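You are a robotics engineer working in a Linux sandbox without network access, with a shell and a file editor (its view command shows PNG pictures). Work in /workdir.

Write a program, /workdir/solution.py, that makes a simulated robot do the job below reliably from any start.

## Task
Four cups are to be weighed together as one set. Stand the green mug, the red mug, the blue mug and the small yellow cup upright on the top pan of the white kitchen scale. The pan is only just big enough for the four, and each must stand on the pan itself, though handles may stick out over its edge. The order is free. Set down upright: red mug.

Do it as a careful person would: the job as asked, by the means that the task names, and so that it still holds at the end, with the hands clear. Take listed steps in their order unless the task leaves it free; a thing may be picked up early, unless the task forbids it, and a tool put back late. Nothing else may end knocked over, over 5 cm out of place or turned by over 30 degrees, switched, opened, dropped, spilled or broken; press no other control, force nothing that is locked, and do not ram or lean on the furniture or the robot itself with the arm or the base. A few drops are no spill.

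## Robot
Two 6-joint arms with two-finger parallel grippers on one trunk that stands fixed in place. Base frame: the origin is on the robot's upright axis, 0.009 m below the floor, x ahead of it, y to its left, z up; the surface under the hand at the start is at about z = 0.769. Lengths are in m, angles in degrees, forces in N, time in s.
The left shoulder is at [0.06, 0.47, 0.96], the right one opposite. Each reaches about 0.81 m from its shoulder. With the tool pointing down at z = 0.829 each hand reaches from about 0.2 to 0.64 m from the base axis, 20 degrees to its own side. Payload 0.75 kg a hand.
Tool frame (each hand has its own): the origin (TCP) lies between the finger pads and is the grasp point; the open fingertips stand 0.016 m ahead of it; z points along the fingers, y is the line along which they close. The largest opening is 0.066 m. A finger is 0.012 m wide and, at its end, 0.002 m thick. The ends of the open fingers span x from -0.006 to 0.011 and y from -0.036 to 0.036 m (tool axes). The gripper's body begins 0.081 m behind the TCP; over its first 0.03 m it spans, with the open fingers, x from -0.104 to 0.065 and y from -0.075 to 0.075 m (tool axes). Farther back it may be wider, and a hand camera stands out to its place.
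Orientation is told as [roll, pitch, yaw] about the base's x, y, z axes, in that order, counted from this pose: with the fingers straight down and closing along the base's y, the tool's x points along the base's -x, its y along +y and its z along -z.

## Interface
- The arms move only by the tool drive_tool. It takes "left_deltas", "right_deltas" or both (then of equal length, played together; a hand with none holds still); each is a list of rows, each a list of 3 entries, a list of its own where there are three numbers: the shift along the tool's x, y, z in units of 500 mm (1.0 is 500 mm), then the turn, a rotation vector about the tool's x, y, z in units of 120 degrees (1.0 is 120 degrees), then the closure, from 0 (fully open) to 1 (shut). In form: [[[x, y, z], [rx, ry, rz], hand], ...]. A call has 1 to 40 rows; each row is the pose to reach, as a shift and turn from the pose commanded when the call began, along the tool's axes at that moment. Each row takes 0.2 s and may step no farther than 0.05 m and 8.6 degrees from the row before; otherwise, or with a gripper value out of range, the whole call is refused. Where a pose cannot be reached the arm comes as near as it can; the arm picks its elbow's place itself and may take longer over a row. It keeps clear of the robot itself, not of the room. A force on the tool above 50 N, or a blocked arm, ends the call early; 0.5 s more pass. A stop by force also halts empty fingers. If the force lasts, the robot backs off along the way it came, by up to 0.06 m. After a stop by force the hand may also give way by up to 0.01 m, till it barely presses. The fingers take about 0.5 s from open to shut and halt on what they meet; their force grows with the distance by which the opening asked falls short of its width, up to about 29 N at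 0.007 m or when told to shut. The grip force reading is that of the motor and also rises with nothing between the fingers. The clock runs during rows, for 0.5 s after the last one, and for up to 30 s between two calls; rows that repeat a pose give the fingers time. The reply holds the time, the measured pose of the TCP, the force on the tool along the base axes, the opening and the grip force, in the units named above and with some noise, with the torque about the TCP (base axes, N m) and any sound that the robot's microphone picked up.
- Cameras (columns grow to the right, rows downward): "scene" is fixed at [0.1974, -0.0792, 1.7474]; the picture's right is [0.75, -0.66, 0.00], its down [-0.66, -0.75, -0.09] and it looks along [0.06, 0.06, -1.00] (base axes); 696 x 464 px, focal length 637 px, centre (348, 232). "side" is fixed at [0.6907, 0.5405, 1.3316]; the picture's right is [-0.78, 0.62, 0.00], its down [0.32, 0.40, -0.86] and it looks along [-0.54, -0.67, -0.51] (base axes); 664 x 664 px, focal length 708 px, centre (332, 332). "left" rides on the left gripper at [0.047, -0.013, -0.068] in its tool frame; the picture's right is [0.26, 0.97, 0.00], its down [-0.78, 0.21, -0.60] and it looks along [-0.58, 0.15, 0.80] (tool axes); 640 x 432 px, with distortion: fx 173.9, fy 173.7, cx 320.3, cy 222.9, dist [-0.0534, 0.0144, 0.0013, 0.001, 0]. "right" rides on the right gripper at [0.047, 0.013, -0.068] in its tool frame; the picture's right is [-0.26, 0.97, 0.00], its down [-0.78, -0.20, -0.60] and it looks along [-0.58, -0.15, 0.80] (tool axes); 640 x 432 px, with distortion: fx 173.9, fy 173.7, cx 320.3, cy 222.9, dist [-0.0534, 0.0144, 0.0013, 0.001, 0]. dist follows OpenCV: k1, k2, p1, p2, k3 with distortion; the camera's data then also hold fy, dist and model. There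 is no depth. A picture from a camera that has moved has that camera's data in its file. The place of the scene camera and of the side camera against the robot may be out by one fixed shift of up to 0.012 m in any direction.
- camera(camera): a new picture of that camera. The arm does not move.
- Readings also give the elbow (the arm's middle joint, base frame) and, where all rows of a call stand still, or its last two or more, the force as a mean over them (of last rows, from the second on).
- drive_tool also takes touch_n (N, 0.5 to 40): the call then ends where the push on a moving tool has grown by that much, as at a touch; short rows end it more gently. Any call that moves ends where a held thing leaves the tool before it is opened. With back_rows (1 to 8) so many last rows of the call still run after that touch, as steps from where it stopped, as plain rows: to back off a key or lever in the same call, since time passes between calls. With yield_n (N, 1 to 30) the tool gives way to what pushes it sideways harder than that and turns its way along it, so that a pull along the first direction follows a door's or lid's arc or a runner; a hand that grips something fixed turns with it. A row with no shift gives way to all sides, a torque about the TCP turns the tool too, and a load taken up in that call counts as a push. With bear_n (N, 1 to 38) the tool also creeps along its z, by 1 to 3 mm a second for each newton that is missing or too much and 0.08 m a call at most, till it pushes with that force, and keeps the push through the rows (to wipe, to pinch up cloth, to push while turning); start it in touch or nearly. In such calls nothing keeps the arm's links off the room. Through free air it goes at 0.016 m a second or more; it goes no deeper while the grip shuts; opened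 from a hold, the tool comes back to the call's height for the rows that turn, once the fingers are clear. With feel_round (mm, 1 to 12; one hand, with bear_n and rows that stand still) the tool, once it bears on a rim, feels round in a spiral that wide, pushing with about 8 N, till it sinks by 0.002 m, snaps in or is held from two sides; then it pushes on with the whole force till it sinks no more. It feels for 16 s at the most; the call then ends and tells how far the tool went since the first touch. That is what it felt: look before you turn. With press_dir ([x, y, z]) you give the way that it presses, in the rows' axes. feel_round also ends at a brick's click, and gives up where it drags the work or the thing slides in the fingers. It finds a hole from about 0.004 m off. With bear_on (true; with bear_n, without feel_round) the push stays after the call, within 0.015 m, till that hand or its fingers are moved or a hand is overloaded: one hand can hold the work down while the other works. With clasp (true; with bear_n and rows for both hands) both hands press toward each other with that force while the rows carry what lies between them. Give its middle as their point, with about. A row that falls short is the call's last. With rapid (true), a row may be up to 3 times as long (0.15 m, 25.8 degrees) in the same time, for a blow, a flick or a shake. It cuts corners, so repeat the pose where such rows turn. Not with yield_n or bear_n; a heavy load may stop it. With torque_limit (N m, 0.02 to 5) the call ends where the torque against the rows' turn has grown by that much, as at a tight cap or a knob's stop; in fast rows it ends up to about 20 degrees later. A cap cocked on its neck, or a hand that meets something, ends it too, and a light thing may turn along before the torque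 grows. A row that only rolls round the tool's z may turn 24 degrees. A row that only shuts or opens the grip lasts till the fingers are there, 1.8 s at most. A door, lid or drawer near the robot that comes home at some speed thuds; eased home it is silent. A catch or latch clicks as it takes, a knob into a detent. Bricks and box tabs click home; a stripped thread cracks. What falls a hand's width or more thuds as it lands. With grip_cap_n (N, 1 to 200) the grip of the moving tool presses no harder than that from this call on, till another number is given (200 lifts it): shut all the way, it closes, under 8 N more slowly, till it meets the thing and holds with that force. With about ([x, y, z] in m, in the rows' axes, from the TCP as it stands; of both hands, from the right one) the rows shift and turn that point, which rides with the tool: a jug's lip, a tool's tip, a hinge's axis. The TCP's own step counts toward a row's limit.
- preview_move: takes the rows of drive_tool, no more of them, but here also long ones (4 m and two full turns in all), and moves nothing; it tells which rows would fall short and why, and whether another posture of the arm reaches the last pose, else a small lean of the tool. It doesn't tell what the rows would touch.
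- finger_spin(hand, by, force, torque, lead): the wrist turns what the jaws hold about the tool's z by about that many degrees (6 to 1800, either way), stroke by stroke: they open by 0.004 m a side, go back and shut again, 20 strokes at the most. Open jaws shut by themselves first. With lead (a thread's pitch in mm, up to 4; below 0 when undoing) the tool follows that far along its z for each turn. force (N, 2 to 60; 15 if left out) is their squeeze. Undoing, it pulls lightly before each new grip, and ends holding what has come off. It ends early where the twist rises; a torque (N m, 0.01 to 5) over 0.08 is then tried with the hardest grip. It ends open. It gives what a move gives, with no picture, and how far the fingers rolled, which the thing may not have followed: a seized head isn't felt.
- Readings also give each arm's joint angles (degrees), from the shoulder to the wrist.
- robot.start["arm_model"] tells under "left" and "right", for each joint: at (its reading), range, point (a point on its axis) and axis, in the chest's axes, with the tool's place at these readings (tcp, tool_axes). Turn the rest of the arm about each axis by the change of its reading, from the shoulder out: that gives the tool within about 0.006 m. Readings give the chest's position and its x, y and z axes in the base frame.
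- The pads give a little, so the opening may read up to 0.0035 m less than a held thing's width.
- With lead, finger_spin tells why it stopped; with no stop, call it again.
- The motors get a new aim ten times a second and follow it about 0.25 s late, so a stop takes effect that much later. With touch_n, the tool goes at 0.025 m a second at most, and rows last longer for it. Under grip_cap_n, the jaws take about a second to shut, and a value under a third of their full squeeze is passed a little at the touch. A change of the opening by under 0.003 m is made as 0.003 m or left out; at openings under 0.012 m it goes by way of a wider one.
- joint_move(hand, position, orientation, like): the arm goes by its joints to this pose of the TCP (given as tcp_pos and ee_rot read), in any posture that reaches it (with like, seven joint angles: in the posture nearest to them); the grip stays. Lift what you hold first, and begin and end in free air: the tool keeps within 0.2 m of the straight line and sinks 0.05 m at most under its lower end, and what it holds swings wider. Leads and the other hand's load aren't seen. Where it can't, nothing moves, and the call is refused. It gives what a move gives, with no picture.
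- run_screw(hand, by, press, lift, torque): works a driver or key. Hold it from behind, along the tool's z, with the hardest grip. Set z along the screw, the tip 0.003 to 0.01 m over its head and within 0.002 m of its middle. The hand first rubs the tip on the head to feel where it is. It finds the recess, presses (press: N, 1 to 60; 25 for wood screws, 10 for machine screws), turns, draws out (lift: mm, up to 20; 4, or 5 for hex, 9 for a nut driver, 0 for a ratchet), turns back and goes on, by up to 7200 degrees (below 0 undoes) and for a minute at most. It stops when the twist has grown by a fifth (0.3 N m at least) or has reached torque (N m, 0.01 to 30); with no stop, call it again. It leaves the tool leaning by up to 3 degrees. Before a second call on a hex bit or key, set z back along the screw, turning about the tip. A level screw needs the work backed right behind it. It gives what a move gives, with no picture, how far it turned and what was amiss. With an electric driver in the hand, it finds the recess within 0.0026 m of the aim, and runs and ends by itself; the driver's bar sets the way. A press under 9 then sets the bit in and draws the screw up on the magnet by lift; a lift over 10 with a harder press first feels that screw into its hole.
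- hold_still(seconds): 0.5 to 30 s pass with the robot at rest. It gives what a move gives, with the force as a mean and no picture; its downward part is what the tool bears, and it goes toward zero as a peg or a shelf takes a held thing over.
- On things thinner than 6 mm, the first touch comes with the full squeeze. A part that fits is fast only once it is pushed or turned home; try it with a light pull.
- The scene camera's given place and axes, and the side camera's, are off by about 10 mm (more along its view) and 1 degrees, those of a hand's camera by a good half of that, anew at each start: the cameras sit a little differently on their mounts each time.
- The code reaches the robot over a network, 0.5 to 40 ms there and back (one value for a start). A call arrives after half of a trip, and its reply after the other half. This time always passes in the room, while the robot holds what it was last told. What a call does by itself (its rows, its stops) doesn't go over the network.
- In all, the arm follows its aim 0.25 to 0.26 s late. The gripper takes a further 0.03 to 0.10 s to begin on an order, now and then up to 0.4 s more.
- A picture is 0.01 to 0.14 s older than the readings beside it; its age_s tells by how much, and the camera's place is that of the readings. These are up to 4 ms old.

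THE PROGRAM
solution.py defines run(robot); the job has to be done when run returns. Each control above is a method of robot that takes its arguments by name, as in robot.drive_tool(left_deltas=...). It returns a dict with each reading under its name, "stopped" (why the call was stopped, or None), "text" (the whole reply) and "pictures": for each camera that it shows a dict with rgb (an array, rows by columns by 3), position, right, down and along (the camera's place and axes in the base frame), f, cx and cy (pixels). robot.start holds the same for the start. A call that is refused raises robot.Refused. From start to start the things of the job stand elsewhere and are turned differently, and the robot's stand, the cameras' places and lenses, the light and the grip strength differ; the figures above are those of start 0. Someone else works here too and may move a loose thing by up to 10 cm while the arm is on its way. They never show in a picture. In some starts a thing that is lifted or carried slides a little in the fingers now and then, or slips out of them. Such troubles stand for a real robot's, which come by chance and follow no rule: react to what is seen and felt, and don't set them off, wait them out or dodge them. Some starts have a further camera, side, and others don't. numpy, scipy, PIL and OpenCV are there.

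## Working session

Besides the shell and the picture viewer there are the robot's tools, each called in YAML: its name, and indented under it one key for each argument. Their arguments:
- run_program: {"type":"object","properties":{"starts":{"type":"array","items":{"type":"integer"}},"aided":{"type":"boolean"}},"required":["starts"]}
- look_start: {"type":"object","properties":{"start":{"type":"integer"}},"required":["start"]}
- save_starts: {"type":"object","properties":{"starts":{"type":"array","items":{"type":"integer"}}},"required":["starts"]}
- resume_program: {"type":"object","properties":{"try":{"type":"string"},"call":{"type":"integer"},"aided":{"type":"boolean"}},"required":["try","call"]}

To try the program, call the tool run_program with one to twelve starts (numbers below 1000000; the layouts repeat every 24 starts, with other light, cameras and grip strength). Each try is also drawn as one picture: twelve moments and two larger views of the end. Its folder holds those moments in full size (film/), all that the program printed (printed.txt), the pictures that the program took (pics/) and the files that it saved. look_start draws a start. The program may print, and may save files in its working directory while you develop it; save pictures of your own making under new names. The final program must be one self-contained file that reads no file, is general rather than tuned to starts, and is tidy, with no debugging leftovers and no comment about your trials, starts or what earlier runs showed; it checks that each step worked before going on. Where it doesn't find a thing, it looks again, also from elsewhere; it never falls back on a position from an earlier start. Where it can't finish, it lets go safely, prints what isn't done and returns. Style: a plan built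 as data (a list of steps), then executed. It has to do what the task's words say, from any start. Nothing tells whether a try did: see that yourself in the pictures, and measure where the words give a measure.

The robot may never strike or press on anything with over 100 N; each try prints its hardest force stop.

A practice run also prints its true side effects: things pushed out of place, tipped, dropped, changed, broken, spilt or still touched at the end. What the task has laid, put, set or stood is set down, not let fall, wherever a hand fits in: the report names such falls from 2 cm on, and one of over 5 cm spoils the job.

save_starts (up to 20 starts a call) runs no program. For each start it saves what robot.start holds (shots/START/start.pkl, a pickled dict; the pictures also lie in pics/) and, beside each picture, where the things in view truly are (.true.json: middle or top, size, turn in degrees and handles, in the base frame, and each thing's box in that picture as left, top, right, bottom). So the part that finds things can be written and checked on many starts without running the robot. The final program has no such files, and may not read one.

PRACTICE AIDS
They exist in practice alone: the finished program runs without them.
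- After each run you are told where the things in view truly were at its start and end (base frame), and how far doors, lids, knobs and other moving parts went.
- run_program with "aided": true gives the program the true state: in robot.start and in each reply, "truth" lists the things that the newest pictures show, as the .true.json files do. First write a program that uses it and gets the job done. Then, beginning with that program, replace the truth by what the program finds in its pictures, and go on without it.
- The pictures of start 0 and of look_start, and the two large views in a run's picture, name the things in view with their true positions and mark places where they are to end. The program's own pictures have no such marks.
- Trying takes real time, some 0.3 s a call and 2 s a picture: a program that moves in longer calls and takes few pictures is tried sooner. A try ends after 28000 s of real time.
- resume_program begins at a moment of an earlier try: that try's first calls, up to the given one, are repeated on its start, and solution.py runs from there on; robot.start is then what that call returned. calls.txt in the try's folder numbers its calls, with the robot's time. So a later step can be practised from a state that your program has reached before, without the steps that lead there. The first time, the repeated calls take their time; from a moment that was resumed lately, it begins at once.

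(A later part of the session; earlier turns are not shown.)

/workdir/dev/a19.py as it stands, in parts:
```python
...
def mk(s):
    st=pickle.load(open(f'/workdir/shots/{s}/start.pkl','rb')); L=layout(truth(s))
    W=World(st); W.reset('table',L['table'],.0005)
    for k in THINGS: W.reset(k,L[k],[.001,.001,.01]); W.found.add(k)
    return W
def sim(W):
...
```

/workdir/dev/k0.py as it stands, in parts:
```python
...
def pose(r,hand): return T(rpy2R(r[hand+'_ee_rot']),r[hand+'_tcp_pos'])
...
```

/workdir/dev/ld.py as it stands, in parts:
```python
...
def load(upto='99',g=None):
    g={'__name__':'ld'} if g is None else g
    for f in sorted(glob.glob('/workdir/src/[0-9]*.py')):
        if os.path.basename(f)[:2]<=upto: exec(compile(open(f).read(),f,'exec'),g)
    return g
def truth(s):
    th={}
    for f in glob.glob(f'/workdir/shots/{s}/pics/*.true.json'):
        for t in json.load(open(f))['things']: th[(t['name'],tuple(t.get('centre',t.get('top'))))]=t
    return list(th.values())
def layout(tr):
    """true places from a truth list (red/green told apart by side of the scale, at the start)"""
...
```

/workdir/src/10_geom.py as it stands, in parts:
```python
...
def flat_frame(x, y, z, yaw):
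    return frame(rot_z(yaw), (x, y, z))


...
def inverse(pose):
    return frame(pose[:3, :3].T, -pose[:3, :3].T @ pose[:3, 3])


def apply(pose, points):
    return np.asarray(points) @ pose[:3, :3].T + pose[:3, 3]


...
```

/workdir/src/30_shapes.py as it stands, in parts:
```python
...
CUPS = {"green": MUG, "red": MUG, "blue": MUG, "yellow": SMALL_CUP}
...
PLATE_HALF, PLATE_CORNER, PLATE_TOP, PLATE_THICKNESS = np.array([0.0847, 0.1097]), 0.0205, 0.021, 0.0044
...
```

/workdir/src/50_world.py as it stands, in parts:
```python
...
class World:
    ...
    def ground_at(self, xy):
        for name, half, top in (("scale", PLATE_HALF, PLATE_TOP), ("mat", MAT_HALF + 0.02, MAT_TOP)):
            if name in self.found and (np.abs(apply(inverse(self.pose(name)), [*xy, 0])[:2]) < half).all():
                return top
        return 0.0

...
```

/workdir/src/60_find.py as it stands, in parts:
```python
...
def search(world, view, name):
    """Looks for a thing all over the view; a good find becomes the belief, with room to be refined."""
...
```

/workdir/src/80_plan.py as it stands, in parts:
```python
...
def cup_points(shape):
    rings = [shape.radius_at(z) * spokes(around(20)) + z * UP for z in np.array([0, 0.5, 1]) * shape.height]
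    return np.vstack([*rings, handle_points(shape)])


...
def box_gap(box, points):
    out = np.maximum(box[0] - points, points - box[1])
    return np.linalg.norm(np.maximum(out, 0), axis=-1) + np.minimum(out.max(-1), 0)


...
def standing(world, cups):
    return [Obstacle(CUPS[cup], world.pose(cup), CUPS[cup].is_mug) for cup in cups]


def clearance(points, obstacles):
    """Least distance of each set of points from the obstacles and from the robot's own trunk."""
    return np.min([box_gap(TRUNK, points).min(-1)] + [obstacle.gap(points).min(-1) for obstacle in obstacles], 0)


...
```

```bash
cd /workdir && export OMP_NUM_THREADS=1 && cp /tmp/rs.pkl /tmp/rs_base.pkl && time python3 dev/rs.py 'runs/009*,runs/010*' 'import rp; rp.MIRROR_VIEW=0.36'; cp /tmp/rs.pkl /tmp/rs_36.pkl
cat > /tmp/c.py <<'E'
import pickle,numpy as np,sys
np.set_printoptions(precision=1,suppress=True,linewidth=200)
A,B=(pickle.load(open(f,'rb')) for f in sys.argv[1:3])
for a,b in sorted(zip(A,B),key=lambda p:p[0][0][3]):
    Ea,Eb=(np.array([[*r[4][0],r[4][1]] for r in s if r[4]]) for s in (a,b))
    if abs(Ea-Eb).max()>.3: print(a[0][0][5:],a[0][1],f'{a[0][3]:.2f}',abs(Ea).max(0),abs(Eb).max(0),'last',Ea[-1],Eb[-1])
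E
python3 /tmp/c.py /tmp/rs_base.pkl /tmp/rs_36.pkl
```

```text
green 159 unconfirmed 0 mean [-0.2 -0.4  0.7  0. ] sd [1.7 1.  1.2 0.5] max [9.4 3.7 6.6 1.4]
red 148 unconfirmed 3 mean [ 0.2 -0.5  1.  -0.2] sd [1.2 0.9 1.3 0.8] max [6.4 3.3 6.7 3.7]
blue 126 unconfirmed 0 mean [-0.  -0.2  0.7  0.1] sd [0.9 0.8 0.8 0.6] max [2.6 2.5 3.6 2.3]
yellow 137 unconfirmed 0 mean [ 0.  -0.2  0.9 -0.2] sd [0.7 0.8 0.8 0.6] max [2.  3.2 3.8 2.5]
009_start0/v006.pkl red fr 0.36 [0.8 1.5 2.7 1.4] sup 0.7 0.7 0.7 0.8 0.8 0.7 0.8 0.7 0.8 0.7
009_start0/v058.pkl green fr 0.38 [5.5 0.7 0.8 1. ] sup 0.9 0.9 0.9 0.8 0.8 0.8 0.8
009_start1/v009.pkl green fr 0.23 [3.3 1.1 1.7 1.1] sup 0.6 0.8 0.9 0.8 0.8 0.8 0.8
009_start3/v010.pkl red fr 0.46 [2.3 1.  3.4 1. ] sup 0.9 1.0 1.0 1.0 1.0 1.0 1.0 1.0 1.0 1.0 1.0
009_start3/v030.pkl green fr 0.44 [1.7 1.8 4.7 0.9] sup 0.9 0.9 0.9 1.0 0.9 0.9 0.9 1.0 0.9 0.9 0.9
009_start5/v050.pkl yellow fr 0.32 [1.7 3.2 0.7 1. ] sup 1.0 1.0 1.0 0.9 0.9 0.9 0.9
010_start10/v058.pkl green fr 0.39 [9.4 1.  1.7 0.8] sup 1.0 1.0 1.0 1.0 1.0 1.0 1.0 1.0 1.0
010_start11/v039.pkl red fr 0.43 [5.  2.5 2.9 1.1] sup 1.0 0.9 1.0 1.0 1.0 1.0 1.0
010_start11/v055.pkl green fr 0.39 [8.6 1.1 1.3 0.5] sup 1.0 1.0 1.0 0.9 0.9 0.8 0.8
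010_start12/v006.pkl green fr 0.34 [1.4 1.9 4.4 0.8] sup 0.8 0.8 0.9 0.9 0.9 0.9 0.9 0.9 0.9 0.9
010_start14/v079.pkl yellow fr 0.41 [0.5 0.8 3.  1.1] sup 1.0 1.0 1.0 1.0 1.0 1.0
010_start17/v008.pkl red fr 0.40 [1.7 3.3 6.7 3.7] sup 0.9 1.0 1.0 0.9 0.8 0.9 0.8 0.9 0.9
010_start18/v006.pkl green fr 0.43 [1.4 3.4 2.1 0.9] sup 0.8 1.0 1.0 1.0 0.9 0.9
010_start18/v035.pkl red fr 0.46 [1.6 2.6 5.2 0.9] sup 1.0 1.0 0.9 0.9 0.9 0.9 0.9 0.9 0.9 0.9
010_start19/v006.pkl red fr 0.47 [6.4 1.5 4.1 3. ] sup 0.7 0.7 0.9 1.0 1.0 0.9 0.9
010_start20/v006.pkl green fr 0.30 [4.3 3.7 6.6 1.3] sup 0.8 0.9 0.9 0.9 0.9 0.9 0.9
010_start20/v018.pkl green fr 0.32 [3.8 2.  2.2 0.7] sup 0.7 0.7 0.9 0.8 0.9 0.9 0.9
010_start20/v032.pkl blue fr 0.42 [2.6 2.5 3.6 1. ] sup 0.8 0.9 0.8 0.7 0.8 0.8
010_start20/v045.pkl yellow fr 0.61 [1.1 2.5 3.8 2.5] sup 0.8 0.9 0.8 1.0 1.0 1.0 1.0
010_start9/v006.pkl red fr 0.37 [4.1 0.9 2.5 1.8] sup 0.9 1.0 1.0 0.9 0.9 0.9 0.9
009_start1/v009.pkl green 0.21 [1.  0.9 1.7 0.5] [3.3 1.1 1.7 1.1] last [-1.  -0.8  1.2  0.4] [-1.3 -0.8  0.9  0.4]
009_start8/v053.pkl blue 0.25 [0.8 0.8 1.4 0.9] [0.7 1.5 2.  1.2] last [-0.3  0.6 -0.3 -0.5] [-0.2 -0.3  0.  -0.4]
010_start9/v038.pkl blue 0.25 [1.5 1.4 1.1 0.5] [1.  1.3 1.2 2.1] last [-1.3  0.6  0.1  0.4] [-0.9  0.7  0.3  1.5]
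010_start9/v020.pkl green 0.25 [0.8 1.5 2.  0.6] [0.8 1.3 1.5 0.6] last [-0.2 -1.1  2.  -0.5] [ 0.  -0.6  1.5 -0.3]
009_start5/v006.pkl red 0.27 [2.7 1.5 1.4 0.5] [2.9 1.8 1.4 0.8] last [-0.6 -0.6  0.4  0.3] [-0.1  0.   0.8  0.5]
010_start20/v006.pkl green 0.29 [ 5.2  1.8 11.1  5.3] [4.3 3.7 6.6 1.3] last [-1.5 -1.8  6.6 -2.6] [-4.3 -3.5  4.2 -1.3]
010_start17/v038.pkl blue 0.30 [1.3 1.2 1.7 0.7] [1.5 0.8 1.4 1.2] last [-1.3  0.2  0.3  0.3] [-0.4 -0.2  0.3  0.4]
009_start5/v035.pkl blue 0.30 [0.2 1.5 1.1 0.9] [0.8 1.9 1.8 0.8] last [-0.  -0.1  1.1 -0.7] [ 0.1 -1.2  1.8 -0.8]
010_start16/v052.pkl green 0.31 [0.4 0.8 1.  0.4] [0.6 0.4 1.2 0.7] last [ 0.1 -0.7 -0.1  0. ] [0.5 0.  0.2 0.4]
010_start20/v018.pkl green 0.31 [4.1 1.6 2.5 0.7] [3.8 2.  2.2 0.7] last [ 0.8 -0.6 -0.2  0.2] [ 0.7 -0.2 -0.1  0.5]
010_start13/v055.pkl blue 0.31 [0.8 0.9 1.1 0.6] [1.2 1.2 1.1 0.7] last [-0.2  0.6  0.   0.1] [-0.4 -0.5  0.3  0.5]
009_start1/v025.pkl red 0.32 [0.6 0.4 1.3 0.9] [1.6 0.8 1.3 1.6] last [ 0.6 -0.1  0.1  0.6] [ 1.6  0.1 -1.3  1.6]
009_start7/v021.pkl red 0.32 [2.6 1.  0.6 0.7] [1.9 0.6 0.7 1. ] last [-0.  -0.6  0.1  0.2] [ 0.6  0.4 -0.6  0.8]
009_start7/v035.pkl green 0.32 [1.3 1.  0.7 0.7] [1.3 0.6 0.6 0.8] last [-0.2  0.1 -0.3  0.3] [-0.8 -0.  -0.2  0.7]
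010_start12/v053.pkl blue 0.32 [0.7 0.6 1.9 0.9] [0.5 0.9 2.1 0.9] last [ 0.3  0.   1.  -0.9] [ 0.3 -0.9  1.3 -0.6]
010_start18/v066.pkl blue 0.33 [1.7 2.  1.4 0.6] [1.5 1.5 0.9 0.7] last [ 1.2 -1.   0.3  0.3] [ 1.3 -1.5  0.7  0.1]
009_start5/v050.pkl yellow 0.33 [1.5 2.2 0.8 0.7] [1.7 3.2 0.7 1. ] last [-0.9  0.1  0.5 -0.6] [-1.2 -0.7  0.3 -0.1]
009_start8/v021.pkl red 0.34 [0.6 2.  1.  0.8] [1.6 1.9 1.1 0.9] last [-0.1  0.   0.6 -0.2] [ 1.5  0.3 -0.6  0.4]
010_start12/v006.pkl green 0.34 [6.  1.6 4.7 4.2] [1.4 1.9 4.4 0.8] last [ 0.7 -0.7 -0.1  0.5] [ 1.1 -0.3 -0.3  0.8]
010_start16/v037.pkl red 0.34 [1.2 0.8 2.1 0.6] [1.7 1.7 1.6 0.9] last [ 0.5  0.1  1.8 -0.3] [ 1.  -0.9  1.5 -0.6]
010_start16/v006.pkl blue 0.34 [1.  0.6 2.  0.5] [0.7 1.6 2.4 1.1] last [0.3 0.4 0.3 0.3] [-0.1 -0.9  0.1  1.1]
010_start15/v008.pkl green 0.35 [1.6 0.9 1.3 0.6] [1.  1.3 1.5 0.9] last [1.3 0.4 0.2 0.3] [0.7 0.7 0.3 0.6]
009_start0/v006.pkl red 0.35 [1.1 1.3 3.1 0.9] [0.8 1.5 2.7 1.4] last [-0.6 -0.2  0.   0.9] [-0.3  0.3 -0.   1. ]
010_start10/v040.pkl red 0.36 [0.5 1.1 2.7 0.9] [0.5 1.3 2.5 0.9] last [ 0.1 -1.1  2.3 -0.7] [-0.1 -1.3  2.1 -0.7]
009_start8/v036.pkl yellow 0.38 [1.3 1.2 0.7 0.8] [1.1 1.1 0.6 0.5] last [0.4 0.1 0.3 0.5] [0.4 0.1 0.4 0.4]
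009_start1/v042.pkl yellow 0.38 [1.5 0.5 1.2 0.8] [1.5 0.6 1.2 0.8] last [0.4 0.1 0.2 0.5] [ 0.2 -0.   0.5  0.3]
010_start19/v023.pkl green 0.38 [1.  0.9 2.3 0.8] [1.  0.9 2.3 0.8] last [0.2 0.3 0.2 0.4] [0.2 0.3 0.2 0.4]
010_start17/v008.pkl red 0.40 [1.3 0.8 5.9 0.9] [1.7 3.3 6.7 3.7] last [-0.5  0.2  1.4  0.2] [-0.2  0.1  1.1  0.5]
009_start5/v020.pkl green 0.41 [2.3 1.6 1.2 0.9] [2.3 1.5 1.4 1.4] last [-1.7  0.6 -0.8 -0.7] [-1.6  0.3 -0.8 -0.6]
010_start20/v032.pkl blue 0.42 [1.7 2.  1.5 0.7] [2.6 2.5 3.6 1. ] last [-0.1 -0.1 -0.9  0.7] [-2.6  0.4  0.9  0.7]
real	4m42.731s
user	9m13.651s
sys	0m1.490s
```

```bash
cd /workdir && export OMP_NUM_THREADS=1 && cat > /tmp/a.py <<'E'
import sys; sys.path.insert(0,'dev')
from ld import *
import numpy as np
np.set_printoptions(precision=3,suppress=True,linewidth=200)
D={}
for s in range(24):
    tr=truth(s); L=layout(tr); sc=L['scale']; c,sn=np.cos(sc[2]),np.sin(sc[2]); R=np.array([[c,sn],[-sn,c]])
    for t in tr:
        n=t['name']; p=R@(np.array(t.get('centre',t.get('top'))[:2])-sc[:2])
        if n=='mug': n+=str(p[1]>0)
        if 'bowl' in n: n+=str(p[1]>0)
        D.setdefault(n,[]).append([*p,*(t.get('size') or [0,0,0])][:5])
    D.setdefault('SC',[]).append([*sc,0,0])
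for n,v in D.items():
    v=np.array([x+[0]*(5-len(x)) for x in v]); print(n,len(v),v.min(0),v.max(0))
E
python3 /tmp/a.py; cat runs/010_start14/printed.txt
```

```text
weighing cup 24 [-0.191  0.027  0.074  0.072  0.05 ] [-0.14   0.124  0.074  0.072  0.05 ]
kitchen scale pan 24 [-0.001  0.017  0.146  0.14   0.   ] [0.001 0.018 0.146 0.14  0.   ]
rinsing mug 24 [-0.185 -0.107  0.116  0.078  0.095] [-0.147 -0.057  0.116  0.078  0.095]
mugFalse 24 [-0.181 -0.297  0.116  0.078  0.095] [-0.133 -0.213  0.116  0.078  0.095]
mugTrue 24 [-0.186  0.183  0.116  0.078  0.095] [-0.151  0.239  0.116  0.078  0.095]
kitchen scale 23 [0.    0.    0.17  0.22  0.018] [0.    0.    0.17  0.22  0.018]
kitchen scale tare button 20 [ 0.054 -0.087  0.     0.     0.   ] [ 0.056 -0.085  0.     0.     0.   ]
cutting mat 18 [0.134 0.009 0.6   0.45  0.003] [0.136 0.011 0.6   0.45  0.003]
plastic lump 17 [0.16  0.028 0.    0.    0.   ] [0.161 0.03  0.    0.    0.   ]
white bowlTrue 14 [0.202 0.134 0.151 0.151 0.061] [0.205 0.137 0.151 0.151 0.061]
green bowlFalse 18 [ 0.174 -0.121  0.152  0.152  0.061] [ 0.177 -0.118  0.152  0.152  0.061]
SC 24 [ 0.387 -0.704 -0.89   0.     0.   ] [0.607 0.66  0.908 0.    0.   ]
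ball-ended modelling tool 10 [ 0.228 -0.242  0.139  0.01   0.009] [ 0.232 -0.237  0.139  0.01   0.009]
ceramic tile 10 [ 0.148 -0.391  0.15   0.15   0.007] [ 0.154 -0.388  0.15   0.15   0.007]
thermometer button 3 [ 0.072 -0.534  0.     0.     0.   ] [ 0.08  -0.533  0.     0.     0.   ]
probe thermometer 4 [ 0.072 -0.62   0.205  0.028  0.016] [ 0.081 -0.619  0.205  0.028  0.016]
wooden modelling stick 4 [ 0.294 -0.122  0.16   0.01   0.007] [ 0.295 -0.119  0.16   0.01   0.007]
plastic roller 4 [0.311 0.172 0.2   0.027 0.027] [0.313 0.177 0.2   0.027 0.027]
checked tea towel 4 [0.186 0.432 0.    0.    0.   ] [0.191 0.434 0.    0.    0.   ]
sanding block 1 [ 0.306 -0.455  0.11   0.062  0.03 ] [ 0.306 -0.455  0.11   0.062  0.03 ]
Planning anew: the yellow cup has been moved
Planning anew: the blue cup has slid in the fingers
Planning anew: the yellow cup does not stand in its corner
All four cups stand on the pan.
```

View /workdir/runs/010_start14/v001.jpg

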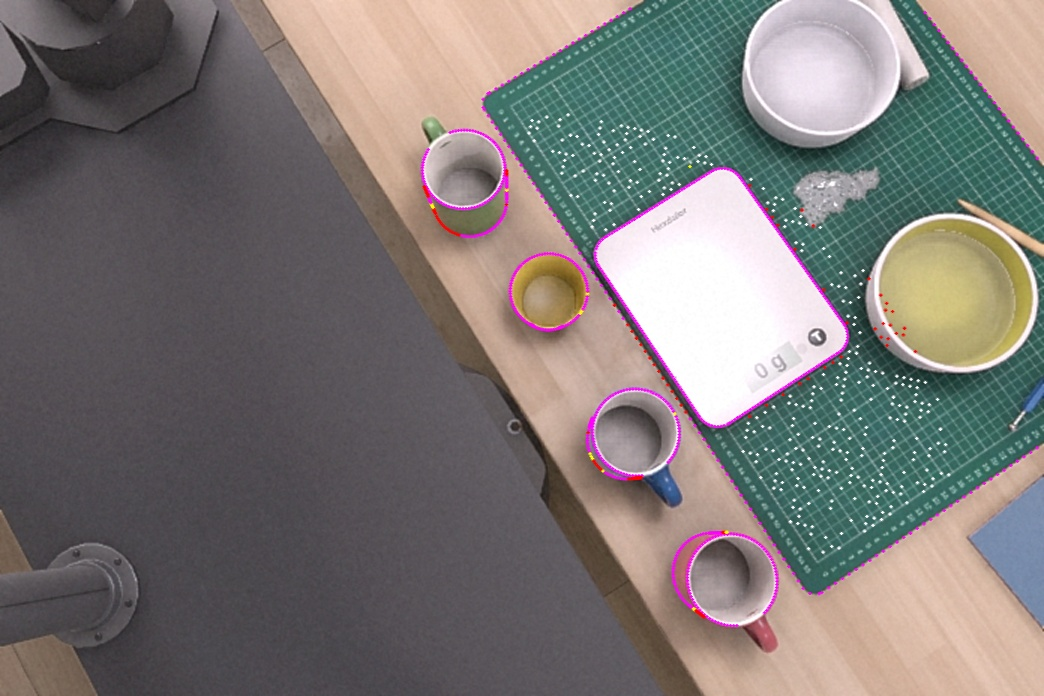

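```bash
cd /workdir && export OMP_NUM_THREADS=1 && python3 dev/sm.py 'runs/010*'; grep -h -B4 -A3 -E "no longer in|left the tool" runs/00[78]*/trace.txt | cut -c1-260; cat dev/a19.py
```

```text
010_start9 67 looks (-42,41,0|0)w (-40,-40,0|0)r (41,-40,0|0)m (41,45,0|0)m op [4.8, 4.6, 4.6, 2.9] cost ['0.0', '0.0', '0.0', '0.1', '0.0']
010_start10 71 looks (42,41,0|0)w (43,-41,0|0)r (-38,-40,0|0)m (-41,42,0|0)m op [7.6, 2.6, 3.8, 3.7] cost ['1.3', '0.0', '0.0', '0.1', '0.2']
010_start11 66 looks (42,-40,0|0)w (43,40,0|0)r (-42,-39,0|0)m (-41,41,0|0)m op [3.5, 3.8, 4.8, 3.8] cost ['0.7', '0.2', '0.2', '0.3', '0.2']
010_start12 66 looks (-42,42,0|0)w (-41,-42,0|0)r (41,-41,0|0)m (42,43,0|0)m op [5.1, 3.8, 3.2, 4.9] cost ['0.0', '0.2', '0.0', '0.1']
010_start13 65 looks (43,42,0|0)w (-39,-41,0|0)r (42,-42,0|0)m (-40,41,0|0)m op [3.4, 5.3, 4.2, 5.3] cost ['0.0', '0.6', '0.2', '0.1']
010_start14 89 looks (-41,40,0|0)w (-40,-40,0|0)r (42,-41,0|0)m (42,42,0|0)m op [5.2, 5.2, 4.1, 4.9, 3.5, 2.9] cost ['0.0', '0.2', '0.2', '0.0', '0.0', '0.0', '0.0']
010_start15 69 looks (-43,41,0|0)w (42,-42,0|0)r (-39,-42,0|0)m (40,41,0|0)m op [5.1, 7.0, 3.7, 5.0] cost ['0.1', '1.3', '0.0', '0.2']
010_start16 63 looks (41,43,0|0)w (40,-43,0|0)r (-42,-39,0|0)m (-41,44,0|0)m op [3.9, 2.7, 4.8, 5.4] cost ['0.2', '0.2', '0.5', '0.5', '0.1']
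010_start17 63 looks (-42,38,0|0)w (-39,-41,0|0)r (43,-42,0|0)m (42,44,0|0)m op [4.3, 5.4, 5.0, 3.4] cost ['0.0', '0.3', '0.0', '0.0']
010_start18 77 looks (-43,42,0|0)w (-42,-39,0|0)r (40,-42,0|0)m (39,41,0|0)m op [5.2, 5.2, 5.2, 3.3, 5.2] cost ['0.9', '0.9', '0.1', '0.4', '0.1']
010_start19 61 looks (-41,42,0|0)w (-40,-41,0|0)r (44,-42,0|0)m (42,42,0|0)m op [5.6, 4.3, 4.0, 4.0] cost ['0.0', '0.0', '0.0', '0.0', '0.0']
010_start20 72 looks (-39,39,0|0)w (44,-40,0|0)r (-42,-38,0|0)m (43,43,0|0)m op [4.9, 4.9, 4.9, 4.1, 4.6] cost ['0.0', '0.0', '0.0', '0.1', '0.3']
  mv r n5 dq=[  1.2   1.6 -12.   -8.1  18.4   9.9] miss=[0.12, -0.08, 0.19, -0.26, -0.06, 0.26] [-0.9 -0.5 -0.5] op=0.0036 t=71.3
  v11 r [r95:0.5] miss= dT=[-0. -0.  0.] held=[ 3.5 -2.5 -2.9  3.6 -5.9  6.1] tilt=2.7 sc=[-161.1 -308.5   15.5] true=[-166.6 -313.2    3. ] 9
carry red 1 right 0.4
  v12 s [b171:0.6 g177:0.6 m508:0.8 r173:0.5 s250:1.0 y90:0.9] miss= held=[ 3.7 -2.4 -2.8  3.5 -3.5  6.5] tilt=7.1 sc=[-173.9 -315.7   12.6] true=[-167.6 -313.1    3. ] 9
  REPLY stopped in row 11 (right hand): the held thing left the tool; the commanded pose is now the measured one [("right joints allow a turn about the tool's z of", [220.0, -120.0]), ('stopped in row 11 (right hand)', 'the held thing left the tool; the comman
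  mv r n24 dq=[ 12.7  45.6 -68.8   7.2  24.6 -37.8] miss=[-6.87, -35.88, 57.0, -1.07, -27.06, 20.37] [-110.2 -147.7   -5.8] op=0.0 t=76.2
TROUBLE the right arm stopped: stopped in row 11 (right hand): the held thing left the tool; the commanded pose is now the measured one
stand_down
  v13 r [b50:1.0 m36:0.9 r95:0.1] miss=r dT=[4.  2.9 8.5] held=[ 3.9 -2.4 -2.7  3.7 -3.1  6.9] tilt=1.8 sc=[ -98.9 -227.2   25.7] true=[-161.6 -243.9  -21. ] 0
  v14 r [b50:1.0 m36:0.9 r95:0.1] miss=r dT=[ 0.1 -0.1  0.1] held=[ 3.9 -2.4 -2.7  3.7 -3.1  6.9] tilt=1.8 sc=[ -98.8 -227.2   25.8] true=[-161.6 -243.9  -21. ] 0
TROUBLE the red cup is no longer in the hand
stand_down
  REPLY None [("right joints allow a turn about the tool's z of", [220.0, -120.0])]
  REPLY None [("right joints allow a turn about the tool's z of", [220.0, -120.0])]
--
  mv r n5 dq=[-1.1 -4.7 -2.9 -0.6  7.6  1. ] miss=[0.14, 0.29, -0.12, -0.34, 0.37, 0.69] [-0.9 -0.3 -1.4] op=0.0052 t=110.5
  v21 r [r95:0.6] miss= dT=[-0.2 -0.2 -0.2] held=[ 5.  -1.3 -0.6  3.7  0.7  8.9] tilt=0.9 sc=[-171.3 -256.2   13.9] true=[-169.4 -254.4    9. ] 1
carry red 1 right 0.5
  v22 s [b171:0.7 g177:0.6 m502:0.9 r175:0.2 s250:1.0 y90:0.9] miss=r held=[ 5.  -1.3 -0.6  3.7  0.7  8.8] tilt=0.9 sc=[-171.3 -256.3   13.8] true=[-169.4 -254.4    9. ] 1
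  REPLY stopped in row 14 (right hand): the held thing left the tool; the commanded pose is now the measured one [("right joints allow a turn about the tool's z of", [240.0, -100.0]), ('stopped in row 14 (right hand)', 'the held thing left the tool; the comman
  mv r n22 dq=[  4.7  46.5 -69.5   5.2  32.6 -36.3] miss=[-3.71, -21.2, 35.25, 0.93, -18.07, 7.7] [-57.4 -83.   -0.6] op=0.0 t=117.4
TROUBLE the right arm stopped: stopped in row 14 (right hand): the held thing left the tool; the commanded pose is now the measured one
stand_down
  v23 r [b106:0.7 m59:0.0 r94:0.0 s23:0.3] miss=smr dT=[-1.4  2.7  2.6] held=[ 5.  -1.3 -0.5  3.8  0.8  8.8] tilt=1.4 sc=[ -49.5 -147.2   21.7] true=[-104.9 -166.5  -22. ] 4
  v24 r [b107:0.7 m63:0.1 r94:0.0 s23:0.2] miss=smr dT=[ 0.2  0.1 -0.1] held=[ 5.  -1.3 -0.5  3.8  0.8  8.8] tilt=1.6 sc=[ -49.3 -146.9   21.7] true=[-104.9 -166.5  -22. ] 4
TROUBLE the red cup is no longer in the hand
stand_down
  REPLY None [("right joints allow a turn about the tool's z of", [240.0, -100.0])]
  REPLY None [("right joints allow a turn about the tool's z of", [230.0, -110.0])]
--
  mv r n5 dq=[-0.2  6.1  3.   1.8 -8.9 -2.6] miss=[-0.05, -0.07, 0.16, -0.33, -0.07, -0.0] [-0.1 -1.4 -0.4] op=0.0407 t=117.0
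  v26 r [b106:1.0 g122:0.9 m105:0.8 r131:0.7 s13:0.9 y7:1.0] miss= dT=[0.2 0.2 0.4]
  v27 r [m127:0.7 r94:0.6 s21:1.0] miss= dT=[-0.2 -0.   0. ] held=[0.2 1.  0.4 2.3 0.7 1.3] tilt=2.0 sc=[-138.5 -242.2  -20.5] true=[-139.6 -241.9  -22. ] 1
lift red 1 right 0.1
  REPLY stopped in row 7 (right hand): the held thing left the tool; the commanded pose is now the measured one [('stopped in row 7 (right hand)', 'the held thing left the tool; the commanded pose is now the measured one')]
  mv r n5 dq=[-1.4 -4.3 -4.2 -0.3 10.2  0.6] miss=[0.12, -0.57, 0.25, -0.5, -0.03, 0.24] [-0.4 -1.2  1.6] op=0.0 t=123.9
TROUBLE the right arm stopped: stopped in row 7 (right hand): the held thing left the tool; the commanded pose is now the measured one
stand_down
  mv r n6 dq=[ 0.  -5.7 -5.2 -1.6 10.7  2.7] miss=[0.15, -0.55, -0.33, -0.07, -0.07, 0.15] [1.5 1.8 4.5] op=0.0399 t=127.4
survey
--
  mv r n5 dq=[ 0.3 -6.8 -2.5 -2.7  8.4  3.7] miss=[-0.05, 0.18, 0.03, -0.03, -0.01, -0.43] [-0.2 -0.4 -0.8] op=0.0034 t=38.0
  v7 r [m264:0.9 r93:0.5 s27:1.0] miss= dT=[ 0.1 -0.2  0. ] held=[ 0.2 -0.  -0.3  0.8  1.9 -2.7] tilt=2.6 sc=[-133.6 -244.9   14.4] true=[-131.9 -241.9   -9. ] 3
carry red 1 right 0.1
  v8 s [b172:0.8 g158:1.0 m229:0.9 r175:0.4 s238:1.0 y118:1.0] miss= held=[ 0.2 -0.  -0.3  0.8  1.9 -2.7] tilt=2.6 sc=[-133.5 -245.    14.4] true=[-131.9 -241.9   -9. ] 3
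  REPLY stopped in row 13 (right hand): the held thing left the tool; the commanded pose is now the measured one [('stopped in row 13 (right hand)', 'the held thing left the tool; the commanded pose is now the measured one')]
  mv r n22 dq=[  9.3  45.5 -64.8  -0.4  26.3 -26.8] miss=[-4.5, -19.99, 32.82, 2.09, -15.72, 9.57] [-70.3 -83.7   0.8] op=0.0 t=45.1
TROUBLE the right arm stopped: stopped in row 13 (right hand): the held thing left the tool; the commanded pose is now the measured one
stand_down
  mv r n7 dq=[ 0.  -4.8 -4.7 -1.2  9.2  2.6] miss=[0.13, -1.11, 0.14, -0.09, -0.57, 0.18] [1.2 1.3 6.6] op=0.0401 t=48.8
survey
import sys; sys.path.insert(0,'/workdir/dev')
from ld import *; load('80',globals())
np.set_printoptions(linewidth=200,precision=2,suppress=True)
def mk(s):
    st=pickle.load(open(f'/workdir/shots/{s}/start.pkl','rb')); L=layout(truth(s))
    W=World(st); W.reset('table',L['table'],.0005)
    for k in THINGS: W.reset(k,L[k],[.001,.001,.01]); W.found.add(k)
    return W
def sim(W):
    T=choose_transfers(W); out=[]
    for t in T:
        src=W.pose(t.cup); G=src@t.grasp; W.read_joints[t.hand]=joints_for(t.hand,G); r0=joint_room(W.read_joints[t.hand]); W.take_hold(t.cup,t.hand)
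        W.read_joints[t.hand]=joints_for(t.hand,raised(G,CARRY_LEVEL))
        goal=corner_pose(W,t.corner,t.yaw)
        try:
            way,ok=find_way(W,raised(goal,CARRY_LEVEL-PLATE_TOP)); ln=np.linalg.norm(np.diff(way[:,:2,3],axis=0),axis=1).sum()
        except Trouble: ok='X'; ln=0
        W.read_joints[t.hand]=joints_for(t.hand,goal@t.grasp); r1=joint_room(W.read_joints[t.hand]); W.let_go(.001)
        lean=np.arcsin(np.clip(t.grasp[2,0],-1,1))
        out.append(f"{t.cup[0]}{t.corner}{t.hand[0].upper()} c{t.cost:.1f} l{-lean/DEG:.0f} y{t.yaw/DEG:.0f} r{r0/DEG:.0f}/{r1/DEG:.0f} w{ln:.2f}{'' if ok==True else ' HIGH' if ok==False else ' X'}")
    return out
if __name__=='__main__':
  for s in range(int(sys.argv[1]),int(sys.argv[2])):
    t0=time.time(); print(s,' | '.join(sim(mk(s))),round(time.time()-t0),flush=True)
```

```bash
cd /workdir && cat > /tmp/a.py <<'E'
import glob,re,numpy as np
O={}
for f in glob.glob('runs/009*/trace.txt')+glob.glob('runs/010*/trace.txt'):
    cup=None
    for l in open(f):
        if l.split()[0] in('lift','carry','set_down'): cup=l.split()[1]
        elif not l.startswith(' '): cup=None
        m=re.search(r'op=(\S+)',l)
        if m and cup: O.setdefault(cup,[]).append(float(m[1]))
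for k,v in O.items(): print(k,len(v),np.percentile(v,[0,1,5,25,50,75,95,100])*1e3)
E
python3 /tmp/a.py; cat runs/009*/printed.txt runs/010*/printed.txt | sort | uniq -c
```

```text
red 133 [3.4 3.4 3.7 3.8 4.8 5.  5.5 5.6]
green 130 [3.7 3.7 3.7 4.2 4.7 5.1 5.4 5.5]
blue 103 [3.5  3.5  3.6  4.25 4.9  5.2  7.5  7.6 ]
yellow 118 [2.3 2.3 2.4 2.9 3.4 3.7 4.1 4.1]
     18 All four cups stand on the pan.
      2 Planning anew: the blue cup has been moved
      1 Planning anew: the blue cup has slid in the fingers
      2 Planning anew: the green cup has been moved
      2 Planning anew: the green cup has slid in the fingers
      1 Planning anew: the red cup has been moved
      1 Planning anew: the right hand does not see the red cup
      1 Planning anew: the yellow cup does not stand in its corner
      3 Planning anew: the yellow cup has been moved
```

```bash
cd /workdir && export OMP_NUM_THREADS=1 && cat > dev/a20.py <<'E'
import sys; sys.path.insert(0,'/workdir/dev')
from a19 import *
def trial(k):
    rng=np.random.default_rng(k); s=k%24; W=mk(s); S=W.pose('scale'); txt=''
    for _ in range(rng.integers(1,3)):
        for _ in range(1000):
            c=list(CUPS)[rng.integers(4)]; a=rng.uniform(0,7); r=rng.uniform(.04,.1)
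            p=W[c][:2]+r*np.array([np.cos(a),np.sin(a)]); own=apply(inverse(S),[*p,0])[:2]; yaw=W[c][2]+rng.uniform(-.5,.5)
            P=flat_frame(*p,W['table'][0],yaw); pts=apply(P,cup_points(CUPS[c]))
            if own[0]<-.2 or box_gap(np.array([-PLATE_HALF,PLATE_HALF]),own)<.043: continue
            if clearance(pts,standing(W,[o for o in CUPS if o!=c]))<.004: continue
            W[c][:]=*p,yaw; W.ground[c]=W.ground_at(p); txt+=f'{c}{own} '; break
    out=sim(W); costs=[float(o.split()[1][1:]) for o in out]
    return k,txt,out,max(costs)
if __name__=='__main__':
    from multiprocessing import Pool
    R=Pool(2).map(trial,range(int(sys.argv[1]),int(sys.argv[2])),1)
    print(np.percentile([r[3] for r in R],[50,75,90,95,100]))
    for k,txt,out,c in R:
        if c>3 or any('HIGH' in o or 'X' in o for o in out): print(k,txt,' | '.join(out))
E
time timeout 570 python3 dev/a20.py 0 96
```

```text
[0.5  0.9  1.45 1.5  4.4 ]
11 red[-0.11 -0.22]  y1R c0.6 l34 y60 r12/14 w0.32 HIGH | b0L c0.3 l15 y15 r17/15 w0.26 | r3R c0.1 l15 y0 r30/17 w0.20 | g2L c0.2 l15 y-15 r18/29 w0.20
50 red[-0.09 -0.18] green[-0.14  0.17]  r1R c0.0 l15 y0 r26/18 w0.21 | y0L c4.4 l5 y330 r25/18 w0.20 | b3R c0.1 l15 y0 r25/18 w0.14 | g2L c0.0 l15 y0 r38/16 w0.15
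83 red[-0.08 -0.21] red[-0.14 -0.16]  y1R c0.6 l34 y60 r12/14 w0.32 HIGH | b0L c0.3 l15 y15 r17/15 w0.26 | r3R c0.1 l15 y0 r31/17 w0.17 | g2L c0.2 l15 y-15 r18/29 w0.20
real	4m6.337s
user	7m28.440s
sys	0m32.735s
```

```bash
cd /workdir && export OMP_NUM_THREADS=1 && python3 - <<'E'
import glob,re
for f in sorted(glob.glob('runs/009*/trace.txt')+glob.glob('runs/010*/trace.txt')):
    z=[float(m[1].split()[2]) for l in open(f) for m in [re.search(r'sc=\[([^\]]*)\]',l)] if m]
    if max(z)>30: print(f,max(z))
E
sed -n 1,40p runs/010_start11/trace.txt | cut -c1-200; grep -B6 -A6 "does not see the red" runs/0[01]*/trace.txt | cut -c1-220
```

```text
stand_down
survey
  mv l n22 dq=[ 79.8 -37.   19.6  -0.   16.3  43.7] miss=[-0.17, 0.03, -0.07, 0.2, -0.17, 0.03] [0.8 0.4 0.2] op=0.0659 t=8.1
  mv r n24 dq=[-93.5 -33.8  31.1   0.1   1.6 -60.6] miss=[0.14, -0.24, -0.06, 0.1, 0.29, -0.14] [-0.7  1.6  1.4] op=0.0659 t=13.8
  v1 s [b159:0.5 g165:0.9 m264:0.9 r157:0.8 s250:1.0 y110:1.0] miss=
approach yellow 1 left 0.7
  mv l n23 dq=[-80.1  51.8 -48.6  -0.2   9.   -0. ] miss=[0.07, -0.17, 0.38, -0.12, 0.09, -0.12] [-1.   1.2 -0.2] op=0.0659 t=27.4
  v2 l [g156:0.9 L80:0.7 m168:1.0 s173:1.0 y71:0.9] miss= dT=[ 5.2  0.5 -3.7]
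  mv l n18 dq=[ -17.2  -21.1   46.3   25.4  -42.3 -107.3] miss=[-0.11, -0.01, -0.23, -0.09, 0.31, 0.02] [-0.6 -0.7  1.1] op=0.0659 t=33.9
  v3 l [g120:0.9 L80:0.9 m155:0.7 s198:1.0 y90:0.9] miss= dT=[ 2.9 -2.   1.6]
  mv l n10 dq=[ -0.1   8.4   7.5   5.8 -13.1 -10.5] miss=[-0.09, 0.14, 0.04, 0.08, -0.08, -0.11] [-0.5 -0.2 -1.2] op=0.04 t=38.4
  v4 l [g47:1.0 m93:0.7 s105:1.0 y99:1.0] miss= dT=[ 1.   0.8 -0.3]
grip yellow 1 left 0.7
  mv l n5 dq=[-0.2  4.6  1.3  3.4 -4.7 -4.9] miss=[0.13, 0.01, -0.15, -0.41, -0.06, 0.73] [ 0.3 -0.5  0.1] op=0.04 t=40.7
  v5 l [g32:0.9 m79:0.7 s71:1.0 y84:1.0] miss= dT=[ 0.2 -0.1 -0.5]
  v6 l [g29:1.0 m61:0.4 s111:1.0 y73:0.9] miss= dT=[0.  0.1 0.3] held=[-0.1  1.1 -0.3  1.2  0.1  1. ] tilt=0.6 sc=[-155.6   71.5  -20.3] true=[-156.2   73.6  -21. ] 1
lift yellow 1 left 0.7
  mv l n5 dq=[ 0.  -4.2 -1.8 -3.7  5.3  5.4] miss=[0.02, -0.02, -0.11, 0.01, -0.21, -0.18] [ 0.6 -1.3  0.6] op=0.0035 t=44.5
  v7 l [g52:1.0 m70:0.5 s131:1.0 y73:1.0] miss= dT=[-0.3 -0.1  0.4] held=[-0.1  1.1 -0.3  1.1 -0.1  1.1] tilt=0.3 sc=[-155.7   70.1   16.9] true=[-156.4   71.6   16. ] 1
carry yellow 1 left 0.7
  v8 s [b159:0.5 g165:0.5 m264:0.9 r157:0.8 s250:1.0 y110:0.5] miss= held=[-0.1  1.1 -0.4  1.2 -0.1  1.2] tilt=0.3 sc=[-156.    70.2   17. ] true=[-156.4   71.6   16. ] 1
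  mv l n18 dq=[ 16.   26.7 -49.2 -15.6   5.2  51.2] miss=[0.02, -0.18, 0.53, 0.19, -0.12, -0.11] [-0.7  1.7 -1.1] op=0.0035 t=52.2
  v9 l [m203:0.8 s68:1.0 y73:1.0] miss= dT=[-0.4 -0.   1.4] held=[-0.   1.1 -0.2  1.1 -0.2  1.1] tilt=0.3 sc=[ 14.9 -25.5  15.2] true=[ 14.1 -24.9  14. ] 0
  mv l n13 dq=[  1.2   8.8 -17.2  -2.2   7.4   4.2] miss=[0.02, 0.11, -0.34, -0.08, 0.5, -0.18] [-0.3  0.5  0.3] op=0.0035 t=56.0
  v10 l [m192:0.8 s83:1.0 y73:1.0] miss= dT=[-0.3  0.1  0.5] held=[-0.   1.1 -0.2  1.  -0.4  1.2] tilt=0.3 sc=[ 41.3 -41.   16.4] true=[ 41.4 -40.3  16. ] 0
set_down yellow 1 left 0.7
  mv l n5 dq=[ 0.1  0.2  1.3  0.1 -1.9  0. ] miss=[0.12, 0.45, 0.27, 0.12, -0.02, 0.63] [-0.2  2.7 -6.7] op=0.0035 t=58.2
  v11 l [m178:0.8 s61:1.0 y73:1.0] miss= dT=[-0.   0.1 -0. ] held=[-0.   1.1 -0.1  1.1 -0.5  1.1] tilt=0.8 sc=[ 41.6 -38.2   0.8] true=[ 41.6 -38.4   0. ] 1
  mv l n4 dq=[-0.2 -0.4 -0.4 -0.1  0.2 -0.5] miss=[0.03, -0.05, -0.69, -0.32, 0.39, 0.07] [ 0.7 -1.4  4.4] op=0.0035 t=60.2
  v12 l [m184:0.8 s78:1.0 y73:1.0] miss= dT=[-0.  -0.3  0. ] held=[-0.1  1.  -0.1  1.  -0.5  1.1] tilt=0.4 sc=[ 41.9 -43.4  13. ] true=[ 42.1 -42.5  12. ] 1
  mv l n3 dq=[ 0.   0.   0.8  0.3 -0.5  0.1] miss=[-0.02, -0.02, 0.55, -0.05, -0.43, 0.37] [-0.9  0.1 -2.8] op=0.0035 t=62.0
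  v13 l [m172:0.8 s64:1.0 y73:1.0] miss= dT=[0.1 0.1 0.1] held=[-0.   1.  -0.1  1.1 -0.5  1.2] tilt=0.1 sc=[ 40.3 -41.1   5.4] true=[ 40.3 -41.2   5. ] 0
  mv l n3 dq=[ 0.   0.2 -0.8 -0.   0.5 -0.1] miss=[0.03, -0.06, 0.64, -0.04, -0.72, -0.0] [-0.1 -0.  -2.6] op=0.0035 t=63.8
  v14 l [m164:0.8 s64:1.0 y73:1.0] miss= dT=[-0.1  0.1 -0.1] held=[ 0.   1.1 -0.1  1.1 -0.6  1.2] tilt=0.2 sc=[ 41.2 -41.7   5.5] true=[ 41.3 -41.3   5. ] 0
  mv l n4 dq=[ 0.   0.4  0.5  0.2 -0.9 -0.3] miss=[0.03, -0.31, 0.05, 0.0, 0.16, -0.12] [0.2 0.3 3. ] op=0.0035 t=65.8
  v15 l [m181:0.8 s59:1.0 y73:1.0] miss= dT=[ 0.  -0.2 -0. ] held=[ 0.   1.  -0.1  1.1 -0.6  1.2] tilt=0.4 sc=[ 41.6 -41.5   1.2] true=[ 41.4 -40.3   0. ] 0
release yellow 1 left 0.7
  v16 l [m159:0.9 s54:1.0 y85:1.0] miss= dT=[0.8 0.9 0.1]
  mv l n12 dq=[  0.   -0.2 -21.   -2.2  20.5   6.1] miss=[0.09, -0.38, 0.42, 0.04, 0.05, 0.14] [0.1 1.5 1.6] op=0.0405 t=71.0
  v17 l [m288:0.9 s100:1.0 y90:1.0] miss= dT=[-0.6 -1.3 -0.3]
runs/007_start0/trace.txt-  mv r n10 dq=[-12.3 -43.   65.4   5.9 -39.5 -51.6] miss=[-0.08, 0.46, -0.45, -0.18, 0.23, 0.26] [ 1.9  0.  -0.3] op=0.066 t=29.8
runs/007_start0/trace.txt-  v3 r [b164:0.8 g185:1.0 m237:0.9 r143:0.9 R80:0.4 s127:1.0 y63:1.0] miss= dT=[6.8 5.8 6.3]
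runs/007_start0/trace.txt-  REPLY None [("right joints allow a turn about the tool's z of", [220.0, -120.0])]
runs/007_start0/trace.txt-  REPLY None [("right joints allow a turn about the tool's z of", [230.0, -120.0])]
runs/007_start0/trace.txt-  mv r n6 dq=[-1.3  3.   6.7  1.7 -9.2 -2.4] miss=[0.25, 0.08, 0.14, -0.11, -0.44, 0.04] [-0.   1.1 -1. ] op=0.04 t=35.2
runs/007_start0/trace.txt-  v4 r [b90:0.8 m174:0.9 r127:0.0 s60:1.0] miss=r dT=[-0.1  1.2  1.3]
runs/007_start0/trace.txt:TROUBLE the right hand does not see the red cup
runs/007_start0/trace.txt-stand_down
runs/007_start0/trace.txt-  REPLY None [("right joints allow a turn about the tool's z of", [220.0, -120.0])]
runs/007_start0/trace.txt-  mv r n6 dq=[-0.  -4.4 -5.8 -0.9 10.1  1.7] miss=[-0.17, -0.12, -0.16, 0.15, 0.12, 0.14] [ 0.6 -0.1  1.5] op=0.04 t=39.1
runs/007_start0/trace.txt-survey
runs/007_start0/trace.txt-  REPLY None [("right joints allow a turn about the tool's z of", [170.0, -170.0])]
runs/007_start0/trace.txt-  mv r n23 dq=[-66.5  -7.4 -18.8  -6.2  31.5  51.7] miss=[0.1, -0.11, -0.48, 0.0, 0.39, -0.01] [0.1 0.5 3. ] op=0.04 t=44.6
--
runs/008_start4/trace.txt-  mv r n23 dq=[ 80.1  52.1 -49.4  -0.1   9.5   0. ] miss=[-0.02, -0.02, -0.02, -0.03, -0.26, 0.32] [0.9 0.5 0.1] op=0.0661 t=26.0
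runs/008_start4/trace.txt-  v2 r [b149:0.9 g17:1.0 m190:0.8 r43:1.0 R80:0.9 s169:1.0 y94:1.0] miss= dT=[ 4.7 -7.5  3.9]
runs/008_start4/trace.txt-  mv r n17 dq=[ -19.8  -57.4   85.8   10.4  -39.4 -102.9] miss=[0.06, 0.04, 0.16, -0.29, -0.22, -0.03] [ 0.2 -0.8 -1.1] op=0.0661 t=30.7
runs/008_start4/trace.txt-  v3 r [b13:1.0 m253:0.8 r165:0.8 R80:0.5 s156:1.0] miss= dT=[1.9 1.7 1.5]
runs/008_start4/trace.txt-  mv r n6 dq=[  1.8   4.9   6.7   1.4 -11.6  -2. ] miss=[0.51, 0.38, -0.31, 0.06, 0.1, 0.5] [-0.2  2.3 -0. ] op=0.04 t=36.0
runs/008_start4/trace.txt-  v4 r [b17:1.0 m214:0.8 r143:0.0 s168:1.0] miss=r dT=[-0.8 -0.3 -0.6]
runs/008_start4/trace.txt:TROUBLE the right hand does not see the red cup
runs/008_start4/trace.txt-stand_down
runs/008_start4/trace.txt-  mv r n6 dq=[ 0.  -5.6 -5.9 -1.3 11.2  2.6] miss=[-0.29, -0.06, 0.13, -0.02, 0.07, -0.34] [-0.1 -1.4 -0.4] op=0.04 t=41.0
runs/008_start4/trace.txt-survey
runs/008_start4/trace.txt-  mv r n31 dq=[-61.7   5.6 -36.6 -10.1  30.  101.5] miss=[-0.2, -0.15, -0.15, -0.1, 0.4, -0.48] [-1.8 -0.3  1.5] op=0.04 t=48.7
runs/008_start4/trace.txt-  v5 s [b151:0.8 g164:1.0 m257:1.0 r169:0.8 s250:1.0 y118:1.0] miss=
runs/008_start4/trace.txt-approach red 1 right 0.0
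--
runs/009_start3/trace.txt-  mv r n23 dq=[ 80.8  51.6 -47.1  -0.3   7.3   0.7] miss=[0.0, -0.13, 0.12, -0.24, -0.19, 0.26] [ 0.7 -0.4  0.4] op=0.0661 t=26.4
runs/009_start3/trace.txt-  v2 r [b138:0.9 g95:1.0 m197:0.8 r117:0.9 R80:0.9 s192:1.0 y110:1.0] miss= dT=[17.8 -9.9  0. ]
runs/009_start3/trace.txt-  mv r n12 dq=[-14.  -46.7  77.5  18.6 -47.8 -73.6] miss=[-0.16, 0.22, 0.05, -0.26, 0.09, -0.34] [ 0.2 -1.6 -1.6] op=0.0661 t=30.3
runs/009_start3/trace.txt-  v3 r [b142:0.8 g133:0.8 m214:0.9 r138:0.8 R80:0.9 s123:1.0 y58:1.0] miss= dT=[-2.5  0.5  0.4]
runs/009_start3/trace.txt-  mv r n6 dq=[  1.5   4.9   5.2   2.2 -10.4  -3.2] miss=[-0.34, 0.11, 0.17, 0.35, -0.07, 0.01] [ 0.1 -1.1 -1. ] op=0.0399 t=34.3
runs/009_start3/trace.txt-  v4 r [b84:1.0 g125:0.9 m162:0.6 r131:0.0 s59:1.0 y38:1.0] miss=r dT=[-0.5 -0.1 -0.2]
runs/009_start3/trace.txt:TROUBLE the right hand does not see the red cup
runs/009_start3/trace.txt-stand_down
runs/009_start3/trace.txt-  mv r n6 dq=[ 0.  -6.  -5.2 -2.7 10.6  4.3] miss=[0.75, -0.15, -0.08, -0.35, -0.13, 0.43] [-1.4  2.2  0.9] op=0.0399 t=39.7
runs/009_start3/trace.txt-survey
runs/009_start3/trace.txt-  mv r n26 dq=[-67.1  -3.9 -30.5 -17.6  40.3  71.8] miss=[0.49, -0.41, 0.31, 0.2, -0.3, -0.17] [0.8 3.  0.3] op=0.0399 t=45.8
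runs/009_start3/trace.txt-  v5 s [b163:0.9 g141:0.9 m211:1.0 r164:0.9 s243:1.0 y110:1.0] miss=
runs/009_start3/trace.txt-approach red 1 right 0.0
```

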